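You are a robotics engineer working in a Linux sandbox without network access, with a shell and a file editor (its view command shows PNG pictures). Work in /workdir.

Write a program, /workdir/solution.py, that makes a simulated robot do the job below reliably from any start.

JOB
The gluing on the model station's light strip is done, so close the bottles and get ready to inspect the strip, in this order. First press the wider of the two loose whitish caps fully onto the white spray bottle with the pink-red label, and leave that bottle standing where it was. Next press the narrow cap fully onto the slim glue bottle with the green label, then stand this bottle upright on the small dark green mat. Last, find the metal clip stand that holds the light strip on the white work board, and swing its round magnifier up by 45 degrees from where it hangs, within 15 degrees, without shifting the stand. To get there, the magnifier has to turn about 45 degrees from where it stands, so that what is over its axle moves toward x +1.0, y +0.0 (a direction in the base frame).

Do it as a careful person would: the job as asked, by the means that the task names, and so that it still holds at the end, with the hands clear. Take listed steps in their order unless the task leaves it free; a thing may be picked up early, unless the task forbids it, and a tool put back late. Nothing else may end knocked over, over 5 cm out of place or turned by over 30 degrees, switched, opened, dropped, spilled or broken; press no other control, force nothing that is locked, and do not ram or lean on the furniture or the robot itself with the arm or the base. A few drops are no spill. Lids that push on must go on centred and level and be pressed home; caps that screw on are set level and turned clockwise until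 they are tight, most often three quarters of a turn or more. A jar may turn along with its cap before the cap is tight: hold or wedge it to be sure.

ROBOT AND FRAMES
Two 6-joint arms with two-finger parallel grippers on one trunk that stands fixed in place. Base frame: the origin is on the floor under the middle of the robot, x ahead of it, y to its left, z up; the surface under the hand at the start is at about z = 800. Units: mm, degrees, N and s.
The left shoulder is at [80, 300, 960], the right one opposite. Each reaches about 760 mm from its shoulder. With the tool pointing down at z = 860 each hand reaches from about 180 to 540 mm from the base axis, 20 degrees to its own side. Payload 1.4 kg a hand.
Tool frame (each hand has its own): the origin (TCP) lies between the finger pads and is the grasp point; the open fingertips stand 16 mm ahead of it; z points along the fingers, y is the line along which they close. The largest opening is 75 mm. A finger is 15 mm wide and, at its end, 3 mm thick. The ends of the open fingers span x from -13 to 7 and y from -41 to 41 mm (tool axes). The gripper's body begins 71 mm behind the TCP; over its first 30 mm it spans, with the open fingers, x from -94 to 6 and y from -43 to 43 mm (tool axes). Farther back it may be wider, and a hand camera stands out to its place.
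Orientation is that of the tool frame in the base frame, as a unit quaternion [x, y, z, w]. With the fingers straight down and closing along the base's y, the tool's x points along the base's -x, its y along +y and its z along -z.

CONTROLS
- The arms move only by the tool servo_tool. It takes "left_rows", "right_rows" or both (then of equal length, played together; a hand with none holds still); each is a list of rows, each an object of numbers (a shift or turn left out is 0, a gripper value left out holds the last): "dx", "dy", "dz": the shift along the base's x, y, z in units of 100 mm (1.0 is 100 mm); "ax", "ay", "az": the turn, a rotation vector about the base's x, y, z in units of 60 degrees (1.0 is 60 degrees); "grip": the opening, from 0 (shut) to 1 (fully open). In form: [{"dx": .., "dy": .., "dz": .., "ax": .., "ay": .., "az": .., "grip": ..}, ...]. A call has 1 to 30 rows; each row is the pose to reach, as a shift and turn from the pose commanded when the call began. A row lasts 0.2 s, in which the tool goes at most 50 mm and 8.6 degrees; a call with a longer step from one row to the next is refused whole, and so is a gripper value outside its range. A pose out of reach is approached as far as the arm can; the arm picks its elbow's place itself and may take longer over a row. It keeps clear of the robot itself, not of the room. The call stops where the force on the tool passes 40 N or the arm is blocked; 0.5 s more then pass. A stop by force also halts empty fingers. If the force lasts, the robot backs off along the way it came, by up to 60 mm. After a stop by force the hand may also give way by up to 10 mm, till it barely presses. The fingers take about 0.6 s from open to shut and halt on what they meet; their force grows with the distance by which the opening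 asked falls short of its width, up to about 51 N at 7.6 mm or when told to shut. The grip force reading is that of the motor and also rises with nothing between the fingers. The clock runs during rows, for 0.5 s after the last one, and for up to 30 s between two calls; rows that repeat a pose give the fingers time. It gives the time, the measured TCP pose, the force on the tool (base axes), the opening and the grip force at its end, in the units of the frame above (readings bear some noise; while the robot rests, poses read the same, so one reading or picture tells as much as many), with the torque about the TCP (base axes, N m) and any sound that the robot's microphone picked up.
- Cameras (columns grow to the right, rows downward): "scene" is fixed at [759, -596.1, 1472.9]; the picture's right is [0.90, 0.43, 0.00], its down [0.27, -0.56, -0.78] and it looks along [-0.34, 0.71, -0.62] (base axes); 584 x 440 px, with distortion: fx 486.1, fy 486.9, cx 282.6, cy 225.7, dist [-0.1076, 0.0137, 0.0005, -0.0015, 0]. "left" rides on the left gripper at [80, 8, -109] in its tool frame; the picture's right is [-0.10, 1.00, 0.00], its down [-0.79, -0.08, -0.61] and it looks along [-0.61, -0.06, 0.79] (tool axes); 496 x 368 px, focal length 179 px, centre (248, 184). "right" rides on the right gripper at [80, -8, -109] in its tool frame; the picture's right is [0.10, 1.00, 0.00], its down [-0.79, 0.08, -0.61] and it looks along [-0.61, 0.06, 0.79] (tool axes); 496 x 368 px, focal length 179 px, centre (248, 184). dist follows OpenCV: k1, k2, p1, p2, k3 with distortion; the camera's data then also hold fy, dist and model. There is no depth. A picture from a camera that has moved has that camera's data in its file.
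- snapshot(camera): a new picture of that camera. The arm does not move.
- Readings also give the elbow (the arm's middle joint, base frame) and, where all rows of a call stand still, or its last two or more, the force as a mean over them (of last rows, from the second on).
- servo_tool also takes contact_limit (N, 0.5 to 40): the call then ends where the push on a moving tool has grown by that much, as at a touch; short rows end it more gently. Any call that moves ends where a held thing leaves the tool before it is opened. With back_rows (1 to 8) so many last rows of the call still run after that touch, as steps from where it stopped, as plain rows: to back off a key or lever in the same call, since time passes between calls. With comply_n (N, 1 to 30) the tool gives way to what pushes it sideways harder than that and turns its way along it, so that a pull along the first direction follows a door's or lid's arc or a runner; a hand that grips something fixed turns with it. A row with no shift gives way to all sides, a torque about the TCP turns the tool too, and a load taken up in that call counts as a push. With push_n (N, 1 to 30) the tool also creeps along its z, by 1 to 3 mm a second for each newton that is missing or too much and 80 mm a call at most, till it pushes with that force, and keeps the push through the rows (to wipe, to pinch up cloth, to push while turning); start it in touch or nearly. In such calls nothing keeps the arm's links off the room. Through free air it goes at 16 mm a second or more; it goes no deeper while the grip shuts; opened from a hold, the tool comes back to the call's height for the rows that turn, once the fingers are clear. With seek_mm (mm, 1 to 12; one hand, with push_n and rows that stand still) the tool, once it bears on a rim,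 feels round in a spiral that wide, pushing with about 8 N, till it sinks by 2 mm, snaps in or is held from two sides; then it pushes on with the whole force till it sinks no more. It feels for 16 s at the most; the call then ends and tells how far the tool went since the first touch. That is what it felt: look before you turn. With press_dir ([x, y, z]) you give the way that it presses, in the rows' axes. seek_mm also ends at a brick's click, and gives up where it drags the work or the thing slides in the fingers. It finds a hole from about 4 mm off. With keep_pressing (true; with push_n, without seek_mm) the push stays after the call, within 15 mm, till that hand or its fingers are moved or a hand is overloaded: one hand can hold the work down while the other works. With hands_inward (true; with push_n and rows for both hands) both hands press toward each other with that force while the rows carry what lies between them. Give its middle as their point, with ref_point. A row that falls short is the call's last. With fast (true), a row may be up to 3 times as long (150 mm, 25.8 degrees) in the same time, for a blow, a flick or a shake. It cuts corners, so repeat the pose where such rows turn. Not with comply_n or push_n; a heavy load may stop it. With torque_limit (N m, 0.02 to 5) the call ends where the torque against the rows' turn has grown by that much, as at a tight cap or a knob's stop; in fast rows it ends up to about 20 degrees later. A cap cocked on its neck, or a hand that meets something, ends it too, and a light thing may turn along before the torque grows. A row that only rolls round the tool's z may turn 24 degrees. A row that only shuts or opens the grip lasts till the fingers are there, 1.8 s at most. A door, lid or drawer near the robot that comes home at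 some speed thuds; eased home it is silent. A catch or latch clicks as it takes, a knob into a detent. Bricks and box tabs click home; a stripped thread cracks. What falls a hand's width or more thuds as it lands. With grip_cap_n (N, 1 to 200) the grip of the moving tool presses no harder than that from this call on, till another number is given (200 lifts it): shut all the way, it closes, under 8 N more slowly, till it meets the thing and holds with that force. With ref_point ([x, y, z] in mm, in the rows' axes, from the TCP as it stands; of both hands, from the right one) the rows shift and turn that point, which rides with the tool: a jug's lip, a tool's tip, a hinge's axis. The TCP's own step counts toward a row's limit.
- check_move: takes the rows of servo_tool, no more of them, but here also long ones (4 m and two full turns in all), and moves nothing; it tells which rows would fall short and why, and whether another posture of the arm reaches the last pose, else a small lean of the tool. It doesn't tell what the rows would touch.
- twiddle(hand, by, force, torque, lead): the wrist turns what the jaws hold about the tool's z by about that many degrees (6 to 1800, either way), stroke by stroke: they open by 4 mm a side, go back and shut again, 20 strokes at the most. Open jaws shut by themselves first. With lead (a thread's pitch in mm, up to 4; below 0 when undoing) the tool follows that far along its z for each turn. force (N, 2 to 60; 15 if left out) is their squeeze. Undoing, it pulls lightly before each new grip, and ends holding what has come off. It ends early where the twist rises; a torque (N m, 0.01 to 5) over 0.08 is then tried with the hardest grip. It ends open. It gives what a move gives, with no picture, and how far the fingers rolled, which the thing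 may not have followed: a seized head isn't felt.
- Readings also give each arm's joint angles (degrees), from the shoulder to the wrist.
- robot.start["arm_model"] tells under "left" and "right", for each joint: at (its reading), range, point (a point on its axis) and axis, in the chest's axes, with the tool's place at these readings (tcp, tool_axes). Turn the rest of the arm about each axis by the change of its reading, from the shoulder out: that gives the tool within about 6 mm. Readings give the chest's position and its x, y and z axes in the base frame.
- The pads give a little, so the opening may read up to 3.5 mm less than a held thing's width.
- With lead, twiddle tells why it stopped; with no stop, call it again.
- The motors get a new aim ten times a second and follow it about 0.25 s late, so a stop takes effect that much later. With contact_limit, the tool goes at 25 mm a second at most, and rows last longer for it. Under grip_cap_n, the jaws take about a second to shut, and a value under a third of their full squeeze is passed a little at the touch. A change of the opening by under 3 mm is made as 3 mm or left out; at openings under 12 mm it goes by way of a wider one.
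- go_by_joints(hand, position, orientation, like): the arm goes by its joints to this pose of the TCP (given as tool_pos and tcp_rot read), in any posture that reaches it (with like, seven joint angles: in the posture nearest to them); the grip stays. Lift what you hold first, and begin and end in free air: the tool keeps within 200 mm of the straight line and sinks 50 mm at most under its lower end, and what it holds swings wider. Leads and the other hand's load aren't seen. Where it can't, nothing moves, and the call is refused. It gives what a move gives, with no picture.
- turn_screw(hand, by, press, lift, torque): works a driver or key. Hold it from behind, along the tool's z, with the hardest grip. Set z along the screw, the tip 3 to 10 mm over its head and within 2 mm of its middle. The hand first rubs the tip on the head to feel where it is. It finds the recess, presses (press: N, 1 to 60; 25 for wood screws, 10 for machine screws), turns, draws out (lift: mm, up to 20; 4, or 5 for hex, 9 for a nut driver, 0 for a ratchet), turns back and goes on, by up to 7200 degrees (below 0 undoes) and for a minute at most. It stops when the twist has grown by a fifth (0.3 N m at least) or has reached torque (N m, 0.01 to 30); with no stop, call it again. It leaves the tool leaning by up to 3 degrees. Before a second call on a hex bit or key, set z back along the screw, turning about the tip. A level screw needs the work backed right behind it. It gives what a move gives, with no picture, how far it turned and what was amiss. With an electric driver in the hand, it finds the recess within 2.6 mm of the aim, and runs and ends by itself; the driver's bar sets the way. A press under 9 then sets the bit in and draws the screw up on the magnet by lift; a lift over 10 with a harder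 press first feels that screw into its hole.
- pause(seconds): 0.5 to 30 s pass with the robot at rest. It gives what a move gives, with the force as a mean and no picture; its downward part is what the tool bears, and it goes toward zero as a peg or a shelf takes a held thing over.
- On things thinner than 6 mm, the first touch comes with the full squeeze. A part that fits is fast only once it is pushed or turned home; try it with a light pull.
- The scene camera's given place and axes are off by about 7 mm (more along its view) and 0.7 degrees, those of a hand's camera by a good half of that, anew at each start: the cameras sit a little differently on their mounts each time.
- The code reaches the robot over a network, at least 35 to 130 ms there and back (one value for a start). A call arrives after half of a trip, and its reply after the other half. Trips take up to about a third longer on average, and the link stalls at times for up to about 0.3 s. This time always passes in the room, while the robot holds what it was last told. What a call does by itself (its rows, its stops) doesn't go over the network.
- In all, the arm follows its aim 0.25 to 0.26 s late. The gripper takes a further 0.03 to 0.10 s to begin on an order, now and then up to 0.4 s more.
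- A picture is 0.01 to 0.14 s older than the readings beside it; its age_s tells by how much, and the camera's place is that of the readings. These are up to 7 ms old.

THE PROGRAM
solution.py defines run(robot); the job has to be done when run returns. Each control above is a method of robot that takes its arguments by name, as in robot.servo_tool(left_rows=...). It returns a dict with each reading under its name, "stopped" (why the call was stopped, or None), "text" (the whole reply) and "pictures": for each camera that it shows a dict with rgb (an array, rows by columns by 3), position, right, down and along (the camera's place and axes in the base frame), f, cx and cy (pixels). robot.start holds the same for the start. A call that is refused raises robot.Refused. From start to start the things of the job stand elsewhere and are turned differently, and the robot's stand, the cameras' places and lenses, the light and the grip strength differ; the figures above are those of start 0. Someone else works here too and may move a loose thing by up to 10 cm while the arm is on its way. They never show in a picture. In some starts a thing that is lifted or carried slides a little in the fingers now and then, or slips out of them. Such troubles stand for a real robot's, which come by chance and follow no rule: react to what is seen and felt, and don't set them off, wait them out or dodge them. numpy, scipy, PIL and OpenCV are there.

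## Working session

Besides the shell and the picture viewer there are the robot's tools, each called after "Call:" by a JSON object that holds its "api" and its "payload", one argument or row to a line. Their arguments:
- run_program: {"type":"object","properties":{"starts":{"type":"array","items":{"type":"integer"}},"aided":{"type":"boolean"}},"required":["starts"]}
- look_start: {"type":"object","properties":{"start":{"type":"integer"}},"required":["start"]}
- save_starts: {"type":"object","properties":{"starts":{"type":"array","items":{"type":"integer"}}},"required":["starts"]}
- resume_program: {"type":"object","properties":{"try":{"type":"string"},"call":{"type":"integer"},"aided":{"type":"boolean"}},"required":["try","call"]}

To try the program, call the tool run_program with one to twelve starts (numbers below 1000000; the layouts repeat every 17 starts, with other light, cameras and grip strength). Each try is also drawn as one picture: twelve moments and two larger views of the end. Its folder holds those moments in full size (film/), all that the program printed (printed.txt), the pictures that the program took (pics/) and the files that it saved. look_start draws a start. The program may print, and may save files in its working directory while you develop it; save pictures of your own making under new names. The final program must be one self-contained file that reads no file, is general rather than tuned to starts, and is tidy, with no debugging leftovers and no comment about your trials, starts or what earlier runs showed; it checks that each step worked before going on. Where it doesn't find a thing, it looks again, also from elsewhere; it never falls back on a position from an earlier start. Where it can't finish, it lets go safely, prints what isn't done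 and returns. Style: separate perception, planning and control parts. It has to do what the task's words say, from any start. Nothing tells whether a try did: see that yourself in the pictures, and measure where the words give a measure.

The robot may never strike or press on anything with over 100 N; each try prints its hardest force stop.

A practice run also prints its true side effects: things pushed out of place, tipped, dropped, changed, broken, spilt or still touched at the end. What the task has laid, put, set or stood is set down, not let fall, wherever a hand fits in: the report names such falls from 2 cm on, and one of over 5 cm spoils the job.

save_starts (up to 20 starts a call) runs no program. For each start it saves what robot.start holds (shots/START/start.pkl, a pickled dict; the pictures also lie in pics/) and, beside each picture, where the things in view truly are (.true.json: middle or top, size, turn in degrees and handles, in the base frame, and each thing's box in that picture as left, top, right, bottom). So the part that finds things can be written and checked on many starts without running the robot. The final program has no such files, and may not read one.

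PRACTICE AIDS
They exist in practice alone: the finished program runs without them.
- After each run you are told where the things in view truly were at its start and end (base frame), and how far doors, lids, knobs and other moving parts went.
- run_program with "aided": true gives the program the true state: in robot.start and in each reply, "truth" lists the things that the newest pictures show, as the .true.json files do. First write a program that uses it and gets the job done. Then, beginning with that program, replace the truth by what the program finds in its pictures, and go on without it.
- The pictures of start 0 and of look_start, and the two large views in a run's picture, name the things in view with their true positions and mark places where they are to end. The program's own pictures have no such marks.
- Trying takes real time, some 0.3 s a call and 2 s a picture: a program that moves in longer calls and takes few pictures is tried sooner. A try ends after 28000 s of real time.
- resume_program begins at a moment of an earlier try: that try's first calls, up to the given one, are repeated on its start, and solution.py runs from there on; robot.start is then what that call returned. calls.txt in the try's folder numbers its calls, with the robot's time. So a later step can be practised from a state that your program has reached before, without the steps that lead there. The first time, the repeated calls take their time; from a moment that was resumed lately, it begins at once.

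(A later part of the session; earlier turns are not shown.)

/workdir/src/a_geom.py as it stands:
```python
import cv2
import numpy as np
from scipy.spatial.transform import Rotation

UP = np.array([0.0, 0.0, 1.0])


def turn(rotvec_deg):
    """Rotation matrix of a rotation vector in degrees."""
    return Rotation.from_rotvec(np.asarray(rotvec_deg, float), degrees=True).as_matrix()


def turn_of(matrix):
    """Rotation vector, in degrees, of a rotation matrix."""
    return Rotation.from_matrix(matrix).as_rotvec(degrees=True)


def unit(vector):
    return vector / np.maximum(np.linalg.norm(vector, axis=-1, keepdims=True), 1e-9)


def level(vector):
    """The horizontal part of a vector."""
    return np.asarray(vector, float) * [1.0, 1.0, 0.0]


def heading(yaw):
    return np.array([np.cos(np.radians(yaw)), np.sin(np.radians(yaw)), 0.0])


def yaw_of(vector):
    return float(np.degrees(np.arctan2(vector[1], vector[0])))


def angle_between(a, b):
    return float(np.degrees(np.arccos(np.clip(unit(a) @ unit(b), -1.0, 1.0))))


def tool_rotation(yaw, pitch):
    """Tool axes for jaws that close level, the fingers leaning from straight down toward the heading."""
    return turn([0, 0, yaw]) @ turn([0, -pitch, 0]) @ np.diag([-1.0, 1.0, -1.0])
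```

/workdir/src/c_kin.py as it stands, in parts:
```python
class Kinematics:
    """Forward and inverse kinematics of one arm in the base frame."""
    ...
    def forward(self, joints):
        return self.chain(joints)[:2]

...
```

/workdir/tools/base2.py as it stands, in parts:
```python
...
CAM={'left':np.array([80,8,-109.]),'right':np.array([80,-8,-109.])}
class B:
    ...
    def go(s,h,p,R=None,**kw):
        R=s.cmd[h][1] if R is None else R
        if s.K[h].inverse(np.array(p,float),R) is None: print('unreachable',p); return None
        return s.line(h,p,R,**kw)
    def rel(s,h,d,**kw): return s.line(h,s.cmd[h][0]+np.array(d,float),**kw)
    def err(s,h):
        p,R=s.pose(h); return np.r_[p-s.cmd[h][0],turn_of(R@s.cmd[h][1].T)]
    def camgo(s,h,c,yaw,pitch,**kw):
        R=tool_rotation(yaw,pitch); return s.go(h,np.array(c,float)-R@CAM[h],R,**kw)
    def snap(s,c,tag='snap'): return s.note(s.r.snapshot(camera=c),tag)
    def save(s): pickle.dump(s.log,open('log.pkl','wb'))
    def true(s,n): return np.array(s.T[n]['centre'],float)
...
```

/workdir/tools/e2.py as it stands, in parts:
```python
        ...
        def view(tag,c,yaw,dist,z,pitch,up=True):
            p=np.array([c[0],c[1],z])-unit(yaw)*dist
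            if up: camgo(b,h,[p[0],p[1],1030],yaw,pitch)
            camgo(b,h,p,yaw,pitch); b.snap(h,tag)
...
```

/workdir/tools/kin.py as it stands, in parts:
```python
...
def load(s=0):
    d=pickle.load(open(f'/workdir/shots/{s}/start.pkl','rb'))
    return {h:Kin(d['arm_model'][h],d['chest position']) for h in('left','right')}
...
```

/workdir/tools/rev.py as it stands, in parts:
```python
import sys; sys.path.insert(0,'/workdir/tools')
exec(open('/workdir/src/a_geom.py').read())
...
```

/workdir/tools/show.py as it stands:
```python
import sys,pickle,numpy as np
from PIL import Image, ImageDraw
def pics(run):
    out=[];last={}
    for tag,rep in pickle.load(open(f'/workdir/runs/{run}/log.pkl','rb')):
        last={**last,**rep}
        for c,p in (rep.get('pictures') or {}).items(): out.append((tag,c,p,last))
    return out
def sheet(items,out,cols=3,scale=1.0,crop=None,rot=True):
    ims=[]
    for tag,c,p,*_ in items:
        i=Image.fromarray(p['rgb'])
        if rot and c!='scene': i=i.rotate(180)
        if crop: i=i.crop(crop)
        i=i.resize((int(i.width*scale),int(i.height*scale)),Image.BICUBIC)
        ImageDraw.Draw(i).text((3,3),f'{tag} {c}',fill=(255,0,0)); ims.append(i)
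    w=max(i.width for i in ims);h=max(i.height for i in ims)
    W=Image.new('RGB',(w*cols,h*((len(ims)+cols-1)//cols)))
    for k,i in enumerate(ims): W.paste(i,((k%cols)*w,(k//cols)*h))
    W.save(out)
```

```bash
cd /workdir && cat > src/b_view.py <<'E'


class View:
    """One picture with the camera that took it."""

    def __init__(self, picture):
        self.rgb = np.ascontiguousarray(picture["rgb"][..., :3], np.uint8)
        self.position = np.array(picture["position"], float)
        axes = np.array([picture["right"], picture["down"], picture["along"]], float)
        self.rotation = Rotation.from_matrix(axes.T).as_matrix()
        self.focal = np.array([picture["f"], picture.get("fy", picture["f"])], float)
        self.centre = np.array([picture["cx"], picture["cy"]], float) - 0.5
        self.dist = np.array(picture["dist"], float) if "dist" in picture else None
        self.size = np.array(self.rgb.shape[1::-1])
        self.hidden = np.zeros(self.rgb.shape[:2], np.uint8)
        colour = self.rgb.astype(np.float32)
        gain = 130.0 / max(float(np.percentile(colour[..., 1], 85)), 30.0)
        self.colour = colour * gain
        self.pale = cv2.GaussianBlur(self.colour[..., 2] - 0.35 * self.colour[..., 0], (0, 0), 0.6)
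        soft = cv2.GaussianBlur(self.pale, (0, 0), 0.9)
        slope = np.dstack([cv2.Sobel(soft, cv2.CV_32F, 1, 0), cv2.Sobel(soft, cv2.CV_32F, 0, 1)]) / 8
        self.slope = slope / np.sqrt((slope ** 2).sum(-1, keepdims=True) + 6.0 ** 2)

    def project(self, points):
        local = (points - self.position) @ self.rotation
        xy = local[..., :2] / np.maximum(local[..., 2:], 1e-3)
        if self.dist is not None:
            k1, k2, p1, p2, k3 = self.dist
            x, y = xy[..., :1], xy[..., 1:]
            rr = np.minimum(x * x + y * y, 1.5)
            skew = np.concatenate([2 * p1 * x * y + p2 * (rr + 2 * x * x), p1 * (rr + 2 * y * y) + 2 * p2 * x * y], -1)
            xy = xy * (1 + rr * (k1 + rr * (k2 + rr * k3))) + skew
        return xy * self.focal + self.centre

    def rays(self, pixels):
        xy = (np.asarray(pixels, float) - self.centre) / self.focal
        if self.dist is not None:
            xy = cv2.undistortPoints(xy.reshape(-1, 1, 2), np.eye(3), self.dist).reshape(xy.shape)
        return unit(np.concatenate([xy, np.ones(xy.shape[:-1] + (1,))], -1) @ self.rotation.T)

    def on_plane(self, pixels, height):
        rays = self.rays(pixels)
        return self.position + rays * (height - self.position[2]) / np.minimum(rays[..., 2:], -1e-3)

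    def scale_at(self, point):
        """Millimetres that one pixel covers at a point."""
        return max(float((point - self.position) @ self.rotation[:, 2]), 10.0) / self.focal[0]

    def lookup(self, image, pixels):
        """Nearest-pixel values, and which of the pixels are in plain view."""
        index = np.rint(np.clip(pixels, -1, self.size)).astype(int)
        inside = np.all((index >= 3) & (index < self.size - 3), -1)
        x, y = np.minimum(index[..., 0], self.size[0] - 1), np.minimum(index[..., 1], self.size[1] - 1)
        return image[y, x], inside & (self.hidden[y, x] == 0)

    def sees(self, pixels):
        return self.lookup(self.hidden, pixels)[1]

    @staticmethod
    def sample(image, pixels):
        """Interpolated values on a two-dimensional array of pixels."""
        pixels = pixels.astype(np.float32)
        return cv2.remap(image, pixels[..., 0], pixels[..., 1], cv2.INTER_CUBIC, borderMode=cv2.BORDER_REPLICATE)
E
cat > src/b2_shape.py <<'E'


class Shape:
    """A body of revolution, given by its (radius, height) profile from the foot up."""

    def __init__(self, name, profile):
        self.name = name
        self.profile = np.array(profile, float)
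        self.radius, self.height = self.profile.max(0)

    def radius_at(self, height):
        return np.interp(height, self.profile[:, 1], self.profile[:, 0], left=-1, right=-1)

    def outline(self, foot, axis, eye, step):
        """Points on the silhouette as seen from eye, their outward normals and their heights on the axis."""
        to_eye = eye - foot
        rise = to_eye @ axis
        distance = max(np.linalg.norm(to_eye - rise * axis), 1e-3)
        front = (to_eye - rise * axis) / distance
        corners = np.vstack([[0, 0], self.profile, [0, self.height]])
        sides = np.diff(corners, axis=0)
        normals = unit(sides[:, ::-1] * [1, -1])
        found = []
        for start, side, normal in zip(corners, sides, normals):
            if normal[0] > 0.05:
                count = max(1, round(np.linalg.norm(side) / step))
                r, z = (start + (np.arange(count)[:, None] + 0.5) / count * side).T
                cosine = (r + normal[1] / normal[0] * (z - rise)) / distance
                rows = np.c_[r, z, np.arccos(np.clip(cosine, -1, 1)), np.tile(normal, (count, 1))]
                found.append(rows[np.abs(cosine) < 1])
        for (r, z), below, above in zip(self.profile, normals, normals[1:]):
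            if below[0] * above[1] > below[1] * above[0]:
                count = max(3, int(np.pi * r / step))
                around = (np.arange(count) + 0.5) / count * np.pi
                sight = np.c_[r - distance * np.cos(around), np.full(count, z - rise)]
                a, b = sight @ below, sight @ above
                normal = unit(np.abs(b)[:, None] * below + np.abs(a)[:, None] * above)
                found.append(np.c_[np.full(count, r), np.full(count, z), around, normal][a * b < 0])
        rows = np.vstack(found)
        rows = np.vstack([rows, rows * [1, 1, -1, 1, 1]])
        outward = np.cos(rows[:, 2:3]) * front + np.sin(rows[:, 2:3]) * np.cross(axis, front)
        points = rows[:, :1] * outward + rows[:, 1:2] * axis
        normals = rows[:, 3:4] * outward + rows[:, 4:5] * axis
        along = np.linspace(-0.6, 0.6, 81)[:, None] * self.height
        probes = (points + 0.3 * normals)[:, None] + unit(points - to_eye)[:, None] * along
        free = ~self.contains(probes, axis).any(1)
        return foot + points[free], normals[free], rows[free, 1]

    def contains(self, offsets, axis, margin=0.0):
        """Which of these offsets from the foot lie inside the body."""
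        height = offsets @ axis
        radius = np.sqrt(np.maximum((offsets ** 2).sum(-1) - height ** 2, 0))
        return radius < self.radius_at(height) + margin
E
cat > tools/pf.py <<'E'
import sys; sys.path.insert(0,'/workdir/tools')
for f in('a_geom','b_view','b2_shape','c_kin'): exec(open(f'/workdir/src/{f}.py').read())
from show import pics, sheet
from PIL import Image
import manh
np.set_printoptions(precision=2,suppress=True,linewidth=200)
def imgn(v,N): return unit((N@v.rotation)[:,:2])
def edges(v,uv,n,L):
    t=np.arange(-L-1,L+1.01,0.25); tg=n@[[0,1],[-1,0]]
    prof=sum(v.sample(v.pale,uv[:,None]+k*tg[:,None]+t[:,None]*n[:,None]) for k in(-.7,0,.7))/3
    g=(prof[:,:-4]-prof[:,4:]); tt=t[2:-2]
    pk=(g[:,1:-1]>=g[:,:-2])&(g[:,1:-1]>g[:,2:])
    sc=np.where(pk,g[:,1:-1]*np.exp(-0.5*(tt[1:-1]/L)**2),-1); j=sc.argmax(1)+1; i=np.arange(len(uv))
    a,b,c=g[i,j-1],g[i,j],g[i,j+1]
    off=tt[j]+0.25*0.5*(a-c)/np.minimum(a-2*b+c,-1e-6)
    return off,np.where(sc.max(1)>0,b,0)*v.sees(uv)
def coarse(v,sh,foot,axis,rng):
    for it in range(2):
        mid=foot+axis*sh.height/2; s=v.scale_at(mid)
        X,N,_=sh.outline(foot,axis,v.position,max(2*s,sh.height/25)); n=imgn(v,N)
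        ray=unit(mid-v.position); a=unit(np.cross(ray,UP)); b=np.cross(a,ray); D=np.linalg.norm(mid-v.position)
        k=np.arange(-np.ceil(rng/s/1.5),np.ceil(rng/s/1.5)+.1)*s*1.5; dd=np.arange(-np.ceil(rng/D/.04),np.ceil(rng/D/.04)+.1)*D*.04
        G=np.array(np.meshgrid(k,k,dd)).reshape(3,-1).T@np.array([a,b,ray])
        sc=[]
        for g in np.array_split(G,max(1,len(G)//3000)):
            sl,ok=v.lookup(v.slope,v.project(X+g[:,None])); sc.append((-(sl*n).sum(-1)*ok).mean(1))
        sc=np.concatenate(sc); foot=foot+G[sc.argmax()]; rng=max(rng/4,3*s)
    return foot,sc.max()
def fitpose(v,sh,base,axis=UP,tilt_sd=0.01,Ls=(3,3,2,2,1.5,1.5),bias_sd=0.3,rng=20):
    base=np.array(base,float); axis=np.array(axis,float); bias=0; a0=axis.copy()
    if rng: base,sc=coarse(v,sh,base,axis,rng)
    for L in Ls:
        X,N,A=sh.outline(base,axis,v.position,1.5*v.scale_at(base+axis*sh.height/2)); uv=v.project(X); n=imgn(v,N)
        off,st=edges(v,uv+bias*n,n,L)
        Jt=np.stack([((v.project(X+1e-3*e)-uv)*n).sum(1)/1e-3 for e in np.eye(3)],1)
        Jr=np.cross(X-base,Jt)*np.pi/180
        J=np.c_[Jt,Jr,np.ones(len(X))]
        pr=np.r_[[1/30**2]*3,[1/tilt_sd**2]*3,1/bias_sd**2]*0.5**2
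        x0=np.r_[0,0,0,np.degrees(np.cross(axis,a0)),-bias]
        d=np.zeros(7)
        for k in range(5):
            r=off-J@d; w=np.clip((st-3)/10,0,1)/(1+(r/max(0.6,L/3))**2)**2
            H=J.T@(J*w[:,None])+np.diag(pr); d=np.linalg.solve(H,J.T@(w*off)+pr*x0)
        b0,ax0=base,axis
        base=base+d[:3]; axis=turn(d[3:6])@axis; bias+=d[6]
    return dict(base=base,axis=axis,bias=bias,q=w.sum()/max(1,v.sees(uv).sum()),rms=np.sqrt((w*r*r).sum()/w.sum()),uv=uv+bias*n,n=n,off=r,w=w,A=A,X=X,J=J,N=N,H=H)
def draw(v,fits,S=4,pad=12,size=None):
    uv=np.vstack([f['uv'] for f in fits]); H,W=v.rgb.shape[:2]
    x0,y0=np.maximum(uv.min(0)-pad,0).astype(int); x1,y1=np.minimum(uv.max(0)+pad,[W,H]).astype(int)
    if size: S=size/max(y1-y0,x1-x0)
    im=cv2.resize(v.rgb[y0:y1,x0:x1],None,fx=S,fy=S,interpolation=cv2.INTER_CUBIC)
    for f in fits:
        for p,w in zip(f['uv'],f['w']):
            cv2.circle(im,tuple(np.round(((p-[x0,y0]+.5)*S-.5)*16).astype(int)),16,(0,255,0) if w>0.3 else (255,0,0),-1,cv2.LINE_AA,4)
    return im[::-1,::-1]
def hcat(ims,out):
    h=max(i.shape[0] for i in ims)
    Image.fromarray(np.hstack([np.pad(i,((0,h-i.shape[0]),(0,4),(0,0))) for i in ims])).save(out)
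E
cat > tools/e4.py <<'E'
def run(robot):
    b=B(robot); h='left'
    try:
        for a in CAM: b.rel(a,[0,0,80])
        def views(tag,name,yaw,lst):
            c=b.true(name); first=True
            for k,(dist,z,pitch) in enumerate(lst):
                p=np.array([c[0],c[1],z])-heading(yaw)*dist
                if first: b.camgo(h,[p[0]-20,p[1],1020],yaw,max(pitch,35)); first=False
                if b.camgo(h,p,yaw,pitch): b.snap(h,f'{tag}{k}')
            b.go(h,b.cmd[h][0]*[1,1,0]+[-30,0,960],tool_rotation(yaw,40))
        views('gc','glue cap',0,[(45,880,35),(45,850,42),(60,840,48),(40,835,52),(30,835,52),(75,835,50)])
        views('gb','instant glue bottle',-10,[(100,930,30),(100,900,35),(85,880,35),(75,870,40),(60,885,45),(50,910,40)])
        views('sb','glue activator bottle',-50,[(130,960,25),(125,920,30),(110,900,35),(90,905,45),(70,920,45),(60,945,40)])
        b.go(h,[380,300,1000],tool_rotation(0,25))
        h='right'
        views('sc','spray cap',10,[(60,900,25),(55,870,35),(60,845,45),(45,840,50),(35,840,52),(75,835,50)])
        b.go(h,[380,-300,1000],tool_rotation(0,25))
        h='left'
        b.go(h,[480,100,1000],tool_rotation(-30,45)); b.go(h,[520,-100,960],tool_rotation(-35,45))
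        c=b.true('spray cap')
        for k,(dist,z,pitch) in enumerate([(55,900,40),(50,870,42),(45,850,48)]):
            if b.camgo(h,np.array([c[0],c[1],z])-heading(-38)*dist,-38,pitch): b.snap(h,f'scl{k}')
    finally:
        b.save()
E
cat src/a_geom.py src/c_kin.py tools/base2.py tools/e4.py > solution.py
```

```text
(no output)
```

Call:
{"api": "run_program", "payload": {
  "starts": [0],
  "aided": true
}}

```text
start 0: the program ran to its end; ended at 47 s after 62 calls; force stops 0; side effects: none; picture: runs/005_start0/film.png
truly, at the start (base frame, mm): glue activator bottle middle [414.0, -14.0, 852.0], turned -167.0 degrees; instant glue bottle middle [475.0, 125.0, 847.0], turned 54.0 degrees; small craft mat middle [654.0, -22.0, 803.0], turned -90.0 degrees; magnifier middle [669.0, 135.0, 856.0], turned to -0.2 degrees (shut -5.0, open 95.0); glue cap middle [490.0, 230.0, 811.0], turned -90.0 degrees; spray cap middle [500.0, -110.0, 814.0], turned -90.0 degrees; activator spray button middle [414.0, -14.0, 915.0], slid to -0.0 (shut 0.0, open 5.0); notched model roof middle [670.0, 400.0, 810.0], turned -84.0 degrees; spare-clamp wing nut middle [739.0, 219.0, 863.0], turned to -0.0 degrees (shut -180.0, open 90.0); model entrance steps middle [630.0, 560.0, 806.0], turned -86.0 degrees; magnifier wing nut middle [725.0, 131.0, 886.0], turned to 0.0 degrees (shut -180.0, open 90.0); model wall panel middle [510.0, -650.0, 801.0], turned -90.0 degrees; stand cross bar middle [750.0, 147.0, 876.0], turned to -0.0 degrees (shut -60.0, open 60.0); helping-hands stand middle [750.0, 136.0, 851.0], turned -91.0 degrees; green circuit board middle [725.0, 502.0, 801.0], turned -98.0 degrees; pliers handle middle [744.0, -114.0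, 828.0], turned to 34.0 degrees (shut 0.0, open 50.0)
truly, at the end (base frame, mm): glue activator bottle middle [414.0, -14.0, 852.0], turned -167.0 degrees; instant glue bottle middle [475.0, 125.0, 847.0], turned 54.0 degrees; small craft mat middle [654.0, -22.0, 803.0], turned -90.0 degrees; magnifier middle [669.0, 135.0, 856.0], turned to -0.2 degrees (shut -5.0, open 95.0); activator spray button middle [414.0, -14.0, 915.0], slid to -0.0 (shut 0.0, open 5.0); spray cap middle [500.0, -110.0, 814.0], turned -90.0 degrees; pliers handle middle [744.0, -114.0, 828.0], turned to 34.0 degrees (shut 0.0, open 50.0); yellow strip lead middle [765.0, -51.0, 881.0]; blue strip lead middle [754.0, 12.0, 846.0]; long-nose pliers middle [782.0, -121.0, 828.0], turned 63.0 degrees; clip arm middle [764.0, 76.0, 921.0], turned to -0.0 degrees (shut -60.0, open 60.0); wired light strip middle [776.0, 68.0, 947.0], turned -97.0 degrees; magnifier wing nut middle [725.0, 131.0, 886.0], turned to 0.0 degrees (shut -180.0, open 90.0); stand cross bar middle [750.0, 147.0, 876.0], turned to -0.0 degrees (shut -60.0, open 60.0); helping-hands stand middle [750.0, 136.0, 851.0], turned -91.0 degrees; glue cap middle [490.0, 230.0, 811.0], turned -90.0 degrees
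truly, parts that move: magnifier turns from -5 (shut) to 95 (open) degrees: -0.2 at the start, -0.2 to -0.2 on the way, -0.2 at the end; activator spray button slides from 0 (shut) to 5 (open) mm: -0 at the start, -0 to -0 on the way, -0 at the end; spare-clamp wing nut turns from -180 (shut) to 90 (open) degrees: -0 at the start, -0 to -0 on the way, -0 at the end; magnifier wing nut turns from -180 (shut) to 90 (open) degrees: 0 at the start, 0 to 0 on the way, 0 at the end; stand cross bar turns from -60 (shut) to 60 (open) degrees: -0 at the start, -0 to -0 on the way, -0 at the end; pliers handle turns from 0 (shut) to 50 (open) degrees: 34 at the start, 34 to 34 on the way, 34 at the end; clip wing nut turns from -180 (shut) to 90 (open) degrees: 0 at the start, 0 to 0 on the way, 0 at the end; clip arm turns from -60 (shut) to 60 (open) degrees: -0 at the start, -0 to -0 on the way, -0 at the end
unreachable [ 555.24 -163.31  867.92]
unreachable [ 560.   -167.03  842.53]
unreachable [ 565.63 -171.43  836.52]
```

```bash
cd /workdir && cat > tools/calib.py <<'E'
from pf import *
PR={'gb':[(11.7,0),(12.7,1.5),(12.7,30),(12.7,57),(12,62),(10.3,66),(8,69),(8,76.3),(6.8,78),(3.8,78.0),(3.6,81),(1,95)],
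'sb':[(17,0),(18,2),(18,71),(17,75),(14.3,78),(14,79),(14,95.5),(12.8,98),(8.4,98.0),(8.4,104),(1.9,104.0),(1.9,109),(6.2,109.0),(6.2,120),(5.4,121)],
'gc':[(5.7,0),(5.7,2),(4.6,10),(3.4,19),(3.4,20.5),(4.8,21),(4.8,23)],
'sc':[(11,0),(11,1.5),(10.2,2),(9.6,26.5),(8.5,28)]}
TR={'gb':[475,125,800.],'sb':[414,-14,800.],'gc':[490,230,800.],'sc':[500,-110,800.]}
P=pics('005_start0')[3:]+pics('003_start0')[3:11]
ims=[]
for k in PR:
    prof=np.array(PR[k],float); V=[]
    for t,c,p,l in P:
        if t.startswith(k):
            v=View(p); v.rotation=manh.fit(p)[0]
            f=fitpose(v,Shape(k,prof),TR[k],rng=22); V.append([t,v,f])
    p0=prof.copy(); M=len(prof)
    for it in range(12):
        S=np.zeros((2*M,2*M)); g=np.zeros(2*M)
        for e in V:
            t,v,f=e; f=e[2]=fitpose(v,Shape(k,prof),f['base'],UP,tilt_sd=0.3,Ls=(3,3,2) if it<6 else (2,1.5,1.5),rng=0,bias_sd=0.05)
            d=f['X']-f['base']; z=d@f['axis']; rad=d-z[:,None]*f['axis']; r=np.linalg.norm(rad,axis=1); rad/=r[:,None]
            a=prof[:-1]; s=np.diff(prof,axis=0); pt=np.c_[r,z]
            tt=np.clip(((pt[:,None]-a)*s).sum(-1)/(s**2).sum(-1),0,1); dist=np.linalg.norm(pt[:,None]-a-tt[...,None]*s,axis=-1)
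            j=dist.argmin(1); i=np.arange(len(j)); tj=tt[i,j]; Bm=np.zeros((len(j),M)); Bm[i,j]=1-tj; Bm[i,j+1]+=tj
            Jp=np.c_[Bm*(f['J'][:,:3]*rad).sum(1)[:,None],Bm*(f['J'][:,:3]@f['axis'])[:,None]]
            w=f['w']; C=f['J'].T@(Jp*w[:,None])
            S+=Jp.T@(Jp*w[:,None])-C.T@np.linalg.solve(f['H'],C); g+=Jp.T@(w*f['off'])
        pr=np.r_[[0.3]*M,[0.3]*M]; pr[M]=pr[-1]=1e6
        d=np.linalg.solve(S+np.diag(pr+0.5),g+pr*(p0-prof).T.ravel())
        prof=prof+d.reshape(2,M).T; prof[:,1]=np.maximum.accumulate(prof[:,1])
    print(k,[tuple(np.round(x,2).tolist()) for x in prof])
    for t,v,f in V: print('  ',t,f['base']-TR[k],'tilt',np.degrees(f['axis'][:2]),'q %.2f rms %.2f'%(f['q'],f['rms']))
    ims+=[draw(v,[f],size=560 if k in('gb','sb') else 400) for t,v,f in V[2:5:2]]
hcat(ims,'view/a.png')
E
python3 tools/calib.py
```

```text
gb [(10.87, 0.0), (13.25, 2.5), (13.14, 29.99), (13.17, 56.26), (12.35, 61.87), (9.98, 66.05), (8.55, 68.09), (8.46, 74.74), (7.39, 76.75), (4.29, 77.69), (3.62, 81.08), (1.01, 95.0)]
   gb0 [ 5.19  6.29 -2.42] tilt [-0.21 -0.16] q 0.87 rms 0.14
   gb1 [ 5.08  6.07 -2.98] tilt [-0.23 -0.3 ] q 0.74 rms 0.16
   gb2 [ 5.64  7.49 -3.71] tilt [-0.21 -0.39] q 0.71 rms 0.15
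   gb3 [ 7.05 10.94 -3.5 ] tilt [ 0.5 -0.9] q 0.41 rms 0.29
   gb4 [ 5.51  8.43 -3.89] tilt [ 0.05 -0.99] q 0.75 rms 0.16
   gb5 [ 5.65  5.63 -3.45] tilt [ 0.1  -0.23] q 0.87 rms 0.14
   gb1 [ 5.67  6.87 -3.79] tilt [-0.   -0.53] q 0.80 rms 0.17
   gb2 [ 6.09  5.39 -3.75] tilt [-0.1  -0.23] q 0.71 rms 0.16
   gb3 [ 5.15  5.03 -2.39] tilt [ 0.18 -0.15] q 0.88 rms 0.14
sb [(17.83, 0.0), (18.19, 1.23), (18.2, 70.04), (17.38, 75.75), (15.31, 78.9), (14.44, 79.01), (14.1, 95.57), (13.35, 97.29), (8.66, 98.07), (8.59, 103.59), (2.23, 103.94), (2.06, 108.55), (6.32, 109.87), (6.32, 119.68), (4.97, 121.0)]
   sb0 [ 8.5   4.   -0.21] tilt [-0.39  0.19] q 0.63 rms 0.23
   sb1 [5.01 5.49 2.46] tilt [ 0.17 -0.06] q 0.43 rms 0.28
   sb2 [ 6.92  2.66 -3.02] tilt [-0.05  0.25] q 0.54 rms 0.19
   sb3 [ 6.66  2.46 -3.24] tilt [0.2  0.14] q 0.59 rms 0.22
   sb4 [ 6.39  2.84 -2.57] tilt [ 0.32 -0.25] q 0.75 rms 0.18
   sb5 [ 5.75  2.22 -1.98] tilt [0.19 0.01] q 0.81 rms 0.17
   sb1 [ 6.58  1.42 -2.17] tilt [-0.15 -0.36] q 0.77 rms 0.16
   sb2 [ 6.69  1.22 -2.13] tilt [ 0.08 -0.03] q 0.71 rms 0.19
   sb3 [ 5.97  2.54 -1.64] tilt [-0.04 -0.08] q 0.85 rms 0.15
gc [(6.42, 0.0), (6.47, 1.43), (4.21, 9.58), (3.63, 16.77), (3.81, 21.13), (5.11, 21.61), (5.16, 23.0)]
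   gc0 [ 7.01  4.35 -6.26] tilt [-0.15  0.17] q 0.75 rms 0.21
   gc1 [ 5.63  3.5  -6.17] tilt [0.35 0.01] q 0.81 rms 0.18
   gc2 [ 7.68  1.89 -4.83] tilt [-0.05  0.04] q 0.82 rms 0.18
   gc3 [ 7.18  2.65 -6.78] tilt [ 0.19 -0.08] q 0.76 rms 0.20
   gc4 [ 7.1   3.01 -6.02] tilt [ 0.08 -0.11] q 0.78 rms 0.19
   gc5 [ 8.53 -0.27 -4.55] tilt [-0.06  0.23] q 0.72 rms 0.23
   gc1 [ 7.22  1.26 -5.72] tilt [-0.16  0.11] q 0.80 rms 0.19
   gc2 [ 7.5   1.66 -5.14] tilt [-0.31  0.35] q 0.79 rms 0.19
sc [(11.32, -0.0), (11.12, 3.99), (10.91, 3.99), (10.14, 25.2), (8.33, 28.0)]
   sc0 [  2.57 -11.9    6.11] tilt [-0.07  1.01] q 0.64 rms 0.25
   sc1 [ -1.67 -11.71   2.97] tilt [-0.01  1.36] q 0.65 rms 0.25
   sc2 [-4.97 -0.17 -2.35] tilt [-0.07 -0.35] q 0.70 rms 0.23
   sc3 [-4.37 -2.11 -4.17] tilt [-0.51 -0.14] q 0.60 rms 0.27
   sc4 [-4.52 -2.5  -5.18] tilt [-0.38  0.05] q 0.54 rms 0.28
   sc5 [-3.92 -1.72 -3.73] tilt [-0.14 -0.07] q 0.68 rms 0.22
```

View /workdir/view/a.png

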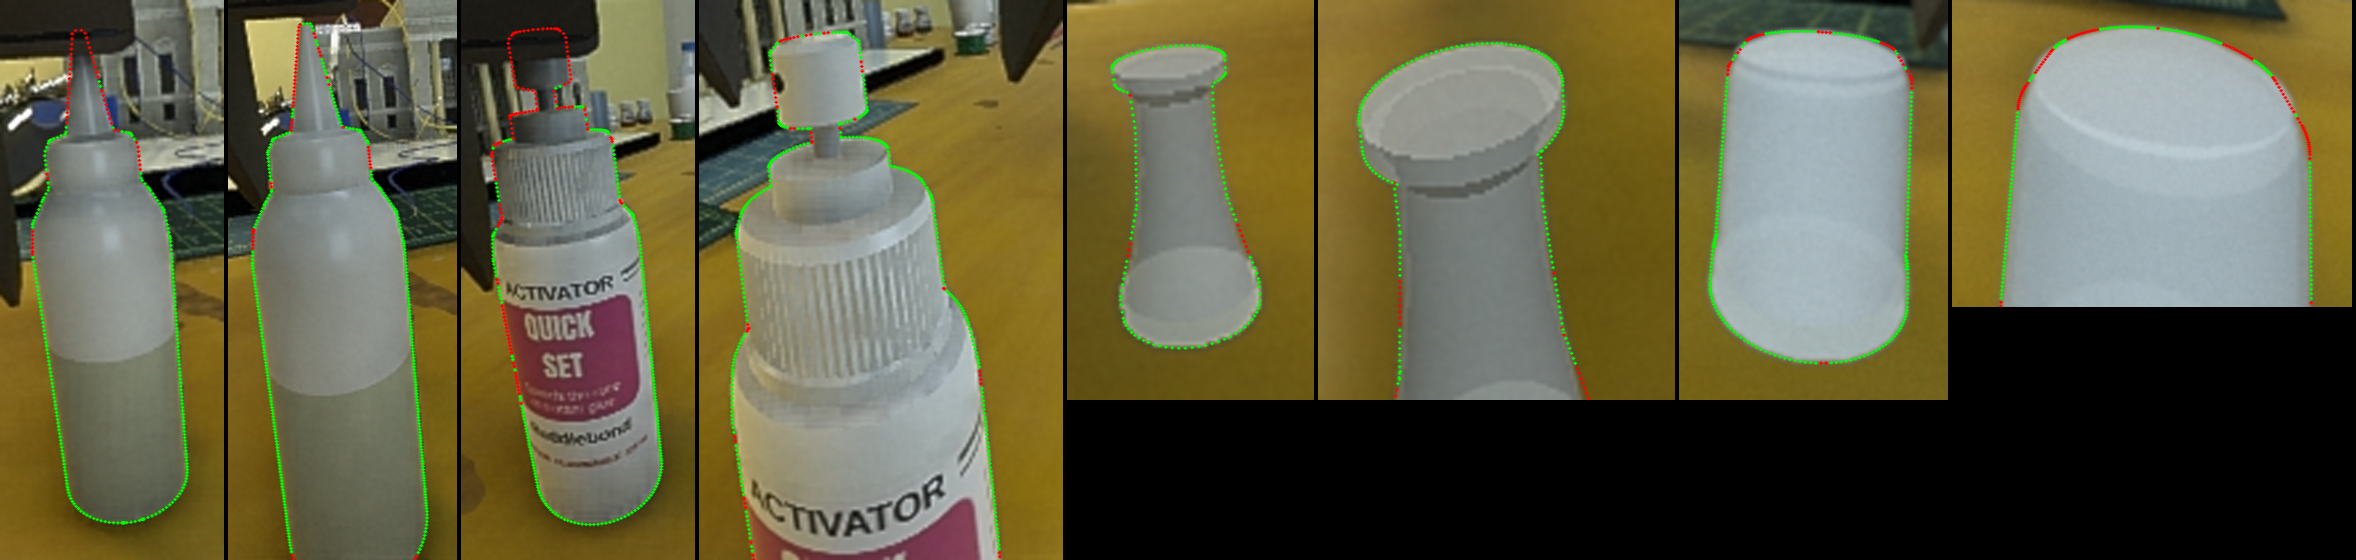

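```bash
cd /workdir && cat >> tools/pf.py <<'E'
SH={'gb':Shape('gb',[(11,0),(13.1,2.2),(13.1,56.5),(12.3,61.9),(10,66),(8.45,68.1),(8.4,74.8),(7.3,76.8),(4.2,77.6),(3.6,81),(1,95)]),
'sb':Shape('sb',[(17.5,0),(18.1,1.2),(18.1,70.5),(17.3,75.7),(15.2,78.8),(14.3,79),(14.1,95.6),(13.2,97.4),(8.6,98),(8.5,103.8),(2.1,104),(2.1,109),(6.25,109.5),(6.25,119.8),(5,121)]),
'gc':Shape('gc',[(6.1,0),(6.1,1.6),(4.3,8.5),(3.55,14),(3.55,20.3),(4.9,20.8),(4.9,22.5)]),
'sc':Shape('sc',[(11.1,0),(11.1,2.5),(10.8,3.5),(10,25),(9.4,27),(8,28)])}
TR={'gb':np.array([475,125,800.]),'sb':np.array([414,-14,800.]),'gc':np.array([490,230,800.]),'sc':np.array([500,-110,800.])}
E
cat > tools/t1.py <<'E'
from pf import *
for t,c,p,l in pics('005_start0')[3:]:
    if t.startswith('sc'):
        R,e,sd,_=manh.fit(p); print(t,e,sd,np.array(l[c+'_joint angles']))
for t,c,p,l in pics('004_start0')[3:]:
    v=View(p); R,e,sd,_=manh.fit(p); k='gb' if c=='left' else 'sb'
    f0=fitpose(v,SH[k],TR[k],rng=25,tilt_sd=3)
    v.rotation=R
    f=fitpose(v,SH[k],TR[k],rng=25)
    top=lambda f:f['base']+f['axis']*SH[k].height-TR[k]-UP*SH[k].height
    print('%-14s'%t,'manh',e,'top',top(f),'q %.2f b %.2f'%(f['q'],f['bias']),'| raw top',top(f0),'tilt',np.degrees(f0['axis'][:2]),'q %.2f'%f0['q'])
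E
python3 tools/t1.py
```

```text
sc0 [ 0.02 -5.88 -4.06] [0.08 0.25 0.22] [23.8 52.6  0.  61.2 42.  96.2 12.4]
sc1 [-0.11 -5.07 -6.81] [0.08 0.22 0.06] [23.9 49.3  0.  75.2 22.3 97.7 11.7]
sc2 [ 2.39 -2.56  2.06] [0.07 0.23 0.04] [ 24.5  44.1   0.   90.3   2.6 100.2  10.9]
sc3 [ 2.03 -3.15  0.75] [0.06 0.17 0.16] [ 24.4  44.1   0.   91.2  -3.5 100.8  10. ]
sc4 [ 1.91 -3.13  0.94] [0.06 0.16 0.16] [ 24.4  44.2   0.   90.7  -5.2 101.    9.5]
sc5 [ 2.04 -3.02  0.76] [0.07 0.16 0.2 ] [ 25.3  39.5   0.  101.1  -8.7 101.4   9.9]
left_u_12      manh [ 0.66 -2.42 -0.61] top [ 6.96  2.32 -4.06] q 0.92 b 0.33 | raw top [ 1.91  3.33 -6.56] tilt [1.68 0.89] q 0.93
left_u_0       manh [ 0.78 -2.66 -0.7 ] top [ 7.78  2.21 -3.26] q 0.84 b 0.34 | raw top [ 1.07  3.87 -5.48] tilt [1.35 1.01] q 0.93
left_u_-12     manh [ 0.67 -2.53 -0.6 ] top [ 7.42  2.28 -3.24] q 0.89 b 0.29 | raw top [ 0.34  4.4  -5.6 ] tilt [1.06 1.19] q 0.92
left_u_0       manh [ 0.68 -2.66 -0.54] top [ 7.72  1.99 -3.34] q 0.88 b 0.31 | raw top [ 0.73  3.53 -5.74] tilt [1.37 1.02] q 0.92
left_w_12      manh [ 0.83 -2.61 -0.57] top [ 8.17  3.38 -3.74] q 0.87 b 0.36 | raw top [ 1.41  4.96 -5.6 ] tilt [1.31 1.25] q 0.92
left_w_0       manh [ 0.79 -2.76 -0.38] top [ 8.03  2.08 -3.47] q 0.84 b 0.31 | raw top [ 1.16  2.87 -6.2 ] tilt [1.57 0.97] q 0.92
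left_w_-12     manh [ 0.89 -2.1  -0.26] top [ 5.82  3.29 -3.91] q 0.87 b 0.25 | raw top [ 1.42  2.86 -6.69] tilt [1.53 0.86] q 0.90
left_w_0       manh [ 0.9  -2.65 -0.41] top [ 8.06  4.22 -3.46] q 0.83 b 0.30 | raw top [ 0.91  4.98 -5.63] tilt [1.32 1.09] q 0.92
left_z_12      manh [ 0.75 -2.59 -0.71] top [ 7.83  2.66 -3.63] q 0.89 b 0.34 | raw top [ 0.74  4.39 -5.56] tilt [1.36 1.14] q 0.91
left_z_0       manh [ 0.91 -2.34 -0.31] top [ 7.04  4.36 -4.21] q 0.88 b 0.28 | raw top [ 1.88  4.2  -6.94] tilt [1.61 0.98] q 0.92
left_z_-12     manh [ 0.71 -2.41 -0.48] top [ 6.93  3.18 -3.58] q 0.91 b 0.25 | raw top [ 0.95  4.55 -5.75] tilt [1.26 1.12] q 0.92
left_z_0       manh [ 0.77 -2.39 -0.64] top [ 6.87  2.68 -3.25] q 0.89 b 0.27 | raw top [ 1.22  4.16 -5.65] tilt [1.27 1.13] q 0.92
left_dither    manh [ 0.69 -2.33 -0.61] top [ 6.18  2.72 -2.89] q 0.91 b 0.21 | raw top [ 0.55  4.19 -5.02] tilt [1.36 1.09] q 0.91
left_dither    manh [ 0.62 -2.37 -0.65] top [ 6.57  1.78 -3.09] q 0.91 b 0.26 | raw top [ 0.51  3.79 -5.09] tilt [1.18 1.12] q 0.93
left_dither    manh [ 0.8  -2.14 -0.64] top [ 6.52  4.1  -3.85] q 0.91 b 0.26 | raw top [ 2.19  5.08 -6.22] tilt [1.51 1.04] q 0.91
left_dither    manh [ 0.95 -2.07 -0.41] top [ 6.1   4.56 -3.81] q 0.87 b 0.22 | raw top [ 1.01  4.87 -5.47] tilt [1.18 1.07] q 0.92
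right_u_12     manh [ 2.69 -1.71  0.53] top [ -3.75 -13.08   4.06] q 0.67 b 0.01 | raw top [ -4.19 -17.06  -2.66] tilt [2.51 2.77] q 0.73
right_u_0      manh [ 2.5  -0.76  0.49] top [ -5.   -13.65   2.28] q 0.52 b -0.09 | raw top [ -4.74 -18.11  -2.12] tilt [2.18 2.58] q 0.72
right_u_-12    manh [ 2.79 -2.2   0.76] top [ -1.44 -11.92   3.69] q 0.74 b 0.27 | raw top [ -4.67 -18.19  -3.02] tilt [1.84 2.32] q 0.75
right_u_0      manh [ 2.71 -1.8   0.56] top [ -4.76 -14.11   4.71] q 0.65 b -0.11 | raw top [ -4.83 -17.89  -2.85] tilt [2.54 2.87] q 0.70
right_w_12     manh [ 2.88 -2.5   0.8 ] top [ -2.71 -11.44   5.24] q 0.75 b 0.03 | raw top [ -5.84 -17.12  -1.97] tilt [2.15 2.65] q 0.75
right_w_0      manh [ 2.51 -1.21  0.53] top [ -4.21 -13.7    2.69] q 0.58 b 0.00 | raw top [ -3.84 -17.65  -3.35] tilt [2.24 2.56] q 0.70
right_w_-12    manh [ 2.52 -1.03  0.53] top [ -6.28 -13.9    3.68] q 0.48 b -0.39 | raw top [ -5.41 -17.95  -2.45] tilt [2.13 2.26] q 0.69
right_w_0      manh [ 2.84 -2.52  0.72] top [ -3.47 -11.61   5.39] q 0.72 b -0.06 | raw top [ -6.29 -16.74  -1.97] tilt [2.39 2.82] q 0.72
right_z_12     manh [ 2.94 -2.15  0.93] top [ -3.84 -10.72   4.39] q 0.67 b 0.06 | raw top [ -5.32 -16.62  -3.27] tilt [2.61 2.86] q 0.73
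right_z_0      manh [ 2.86 -1.12  0.93] top [ -6.04 -10.94   2.6 ] q 0.49 b -0.10 | raw top [ -5.69 -16.89  -3.11] tilt [2.72 2.9 ] q 0.74
right_z_-12    manh [ 2.64 -0.48  0.28] top [ -6.05 -11.84   1.11] q 0.42 b -0.26 | raw top [ -5.6  -16.06  -2.93] tilt [2.76 3.08] q 0.71
right_z_0      manh [ 2.75 -2.46  0.91] top [ -3.29 -11.84   4.79] q 0.71 b 0.07 | raw top [ -5.78 -17.19  -2.29] tilt [2.32 2.64] q 0.71
right_dither   manh [ 2.81 -0.88  0.54] top [ -4.73 -12.69   2.43] q 0.48 b -0.03 | raw top [ -5.07 -18.21  -2.26] tilt [1.83 2.25] q 0.73
right_dither   manh [ 2.97 -1.98  1.08] top [ -4.78 -12.26   5.21] q 0.60 b -0.13 | raw top [ -5.34 -18.07  -2.02] tilt [2.63 2.84] q 0.75
right_dither   manh [ 2.84 -2.12  0.93] top [ -4.16 -12.04   5.18] q 0.69 b -0.06 | raw top [ -5.08 -17.2   -2.4 ] tilt [2.42 2.7 ] q 0.74
right_dither   manh [ 2.74 -2.3   1.11] top [ -3.15 -12.13   4.62] q 0.73 b 0.03 | raw top [ -4.94 -17.74  -2.44] tilt [2.21 2.57] q 0.73
```

```bash
cd /workdir && cat > tools/t2.py <<'E'
from pf import *
import pickle
from scipy.optimize import least_squares
st=pickle.load(open('shots/0/start.pkl','rb'))
K={h:Kinematics(st['arm_model'][h],np.array([0,0,960.]),np.eye(3)) for h in('left','right')}
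try: O=pickle.load(open('/tmp/O.pkl','rb'))
except:
  O=[]
  for run in('002_start0','003_start0','005_start0','004_start0'):
    P=pics(run)[1:]
    if run=='004_start0': P=P[2::6]
    for t,c,p,l in P:
        if c=='scene' or t in('grip1','grip2','closed'): continue
        v=View(p); q=np.array(l[c+'_joint angles'])[Kinematics.MOVING]
        R0=v.rotation.copy(); v.rotation=turn([0.8,-2.2,-0.3] if c=='left' else [2.5,-2.6,0.8])@R0
        for k in SH:
            uv=v.project(TR[k]+np.array([[0,0,0],[0,0,SH[k].height]]))
            if v.sees(uv).sum()<(1 if k[1]=='b' else 2) or (TR[k]-v.position)@v.rotation[:,2]<25 or np.linalg.norm(TR[k]-v.position)>330: continue
            try: f=fitpose(v,SH[k],TR[k],rng=25,tilt_sd=1.5,Ls=(5,4,3,3,2,2,1.5,1.5))
            except Exception as e: continue
            if f['q']<0.65: continue
            C=np.linalg.inv(f['H'])*0.5**2
            O.append(dict(t=t,c=c,k=k,q=q,base=(f['base']-v.position)@v.rotation,axis=f['axis']@v.rotation,C=C,pos=v.position,R=R0,Q=f['q']))
  pickle.dump(O,open('/tmp/O.pkl','wb'))
for h in K:
    obs=[o for o in O if o['c']==h]
    def res(x,show=False):
        out=[]
        for o in obs:
            p0,R0=K[h].forward(o['q']); p1,R1=K[h].forward(o['q']+x[:6]); D=R1@R0.T
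            Rc=D@o['R']@turn(x[9:12]); pc=p1+D@(o['pos']-p0)+R1@x[6:9]
            ax=Rc@o['axis']; hh=SH[o['k']].height/2; e=pc+Rc@o['base']+hh*(ax-UP)-TR[o['k']]; tl=np.degrees(np.cross(UP,ax))[:2]
            sd=np.sqrt(np.diag(o['C'])); 
            out+=list(e/np.hypot(sd[:3],1))+list(tl/np.hypot(sd[3:5],0.3)*(o['k'][1]=='b'))
            if show: print('%-15s'%o['t'],o['k'],'e',e,'tilt',tl,'sd',sd[:5],'q %.2f'%o['Q'])
        return np.r_[out,x[:6]/2.5,x[6:9]/3,x[9:12]/0.3]
    r=least_squares(res,np.zeros(12),loss='soft_l1'); print(h,r.x); res(r.x,True)
E
python3 tools/t2.py | awk 'NR%2==1 || /^left \[|^right \[/'
```

```text
left [ 1.02 -0.42  1.12 -2.02  1.27 -0.82 -0.02 -0.65 -7.23 -0.07 -0.02  0.02]
snap            gc e [ 2.7  -1.76 -3.52] tilt [0.65 0.63] sd [ 7.38  3.   10.02  1.05  1.37] q 0.85
left_60_40_30   sb e [-0.41  0.39 -0.95] tilt [-0.83 -0.21] sd [0.63 1.25 1.15 0.84 0.44] q 0.76
left_0_30_30    gb e [-0.6  -0.21  0.4 ] tilt [-0.09 -0.25] sd [0.96 0.43 1.55 0.27 0.57] q 0.92
left_0_30_30    gc e [-0.36 -1.62  2.  ] tilt [-0.04  0.09] sd [2.87 1.12 3.92 0.58 1.11] q 0.66
left_0_30_45    sb e [-0.65 -0.92 -0.71] tilt [-1.03 -0.05] sd [0.12 0.39 0.28 0.47 0.15] q 0.74
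left_-20_25_50  sb e [-0.78  0.47 -0.55] tilt [-1.26 -0.24] sd [0.08 0.25 0.17 0.48 0.15] q 0.75
left_0_80_15    sb e [0.82 2.04 2.9 ] tilt [-0.69  0.2 ] sd [0.32 1.47 2.01 0.47 0.12] q 0.86
start           gb e [-0.13  0.09 -1.36] tilt [0.01 0.06] sd [1.55 1.67 1.77 0.8  0.74] q 0.83
gc2             gc e [ 0.82 -1.68 -0.76] tilt [0.24 1.54] sd [0.22 0.04 0.23 0.14 0.59] q 0.79
gb2             gb e [-0.77  0.02 -0.53] tilt [ 0.   -0.14] sd [0.28 0.04 0.13 0.04 0.29] q 0.72
sb1             sb e [-0.27  0.29  1.03] tilt [0.49 0.77] sd [0.2  0.27 0.12 0.26 0.2 ] q 0.75
sb3             sb e [ 0.91 -0.81  2.22] tilt [-0.35  0.15] sd [0.26 0.32 0.35 0.28 0.24] q 0.85
start           gb e [-0.13  0.09 -1.36] tilt [0.01 0.06] sd [1.55 1.67 1.77 0.8  0.74] q 0.83
gc2             gc e [ 0.1  -2.82 -0.18] tilt [0.2  2.11] sd [0.19 0.04 0.11 0.16 0.64] q 0.82
gb0             gb e [0.27 0.76 0.17] tilt [-0.01 -0.18] sd [0.48 0.08 0.66 0.09 0.51] q 0.87
gb0             sc e [ 2.55 -6.13 -4.17] tilt [-0.02  0.63] sd [2.6  4.93 2.47 1.22 0.78] q 0.92
gb1             sc e [ 2.34 -7.48 -3.39] tilt [-0.26 -0.09] sd [2.53 4.81 1.74 1.13 0.72] q 0.91
gb2             gc e [ 1.55  0.85 -0.13] tilt [-0.49  0.83] sd [0.93 0.8  0.71 0.79 0.9 ] q 0.75
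gb3             gb e [ 5.08 -0.22  0.55] tilt [1.04 5.53] sd [0.16 0.03 0.12 0.14 0.37] q 0.70
gb4             gb e [-0.3  -0.2   0.35] tilt [-0.01 -0.26] sd [0.19 0.03 0.07 0.04 0.2 ] q 0.75
sb0             sb e [0.88 3.47 3.78] tilt [-1.44 -0.75] sd [0.38 0.38 0.63 0.38 0.37] q 0.65
sb5             sb e [ 0.46 -0.21  1.77] tilt [-0.34  0.22] sd [0.29 0.34 0.27 0.32 0.3 ] q 0.79
left_u_12       sb e [-0.74  1.95  0.45] tilt [-1.22 -0.08] sd [0.14 0.54 0.49 0.42 0.12] q 0.77
left_w_-12      sb e [-0.94  1.09  0.59] tilt [-1.17 -0.13] sd [0.21 0.62 0.6  0.49 0.18] q 0.79
left_dither     sb e [-0.37  1.47  0.63] tilt [-1.21 -0.06] sd [0.19 0.64 0.58 0.48 0.16] q 0.78
right [ 0.38 -1.14  2.64 -4.46 -1.75 -0.68 -6.25  1.3   1.2  -0.36 -0.11 -0.13]
right_60_40_30  sb e [-1.29 -1.73  1.46] tilt [ 0.52 -0.4 ] sd [1.12 0.86 1.81 0.53 0.67] q 0.66
right_0_30_30   sb e [ 2.16 -1.64  1.26] tilt [0.17 0.12] sd [0.51 0.37 1.09 0.26 0.34] q 0.75
right_0_30_45   sb e [-0.16 -3.11 -0.94] tilt [0.05 0.11] sd [0.56 0.43 0.69 0.48 0.61] q 0.69
right_0_80_15   sb e [-0.29 -1.82  4.33] tilt [-0.04  0.7 ] sd [0.81 0.61 2.99 0.24 0.28] q 0.83
sc1             sc e [2.51 4.98 0.53] tilt [-0.3   0.67] sd [0.16 0.03 0.21 0.12 0.52] q 0.76
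sc5             sc e [-1.98  4.81 -0.08] tilt [-0.01 -1.25] sd [0.4  0.07 0.13 0.18 0.48] q 0.69
right_u_-12     sc e [ 5.95  0.15 -4.52] tilt [0.18 0.14] sd [3.01 0.28 2.92 0.36 1.24] q 0.78
right_dither    sb e [ 0.06 -1.02  0.6 ] tilt [-0.14  0.53] sd [0.62 0.49 0.97 0.31 0.38] q 0.74
```

```bash
cd /workdir && cat > tools/e5.py <<'E'
def run(robot):
    b=B(robot); h='left'
    try:
        for a in CAM: b.rel(a,[0,0,60])
        b.go(h,[400,420,900],tool_rotation(20,-10))
        for g in (1,0.66,0.33,0.15,0):
            b.rel(h,[0,0,0],grip=g,hold=3); b.snap(h,f'g{g}'); print(g,b.last['left_gripper_width'],b.last['left_finger_force'])
        b.go(h,[400,300,1000],tool_rotation(0,25),grip=1)
        b.go('right',[380,-150,1000],tool_rotation(0,25))
        b.go('right',[400,-20,970],tool_rotation(20,35),grip=0.3)
        for k,(c,yaw,pitch) in enumerate([([360,170,1010],-45,35),([350,130,1000],-35,35),([340,110,990],-25,35)]):
            if b.camgo(h,c,yaw,pitch): b.snap(h,f'side{k}'); print(b.err(h))
        b.snap('scene')
    finally:
        b.save()
E
cat src/a_geom.py src/c_kin.py tools/base2.py tools/e5.py > solution.py
```

```text
(no output)
```

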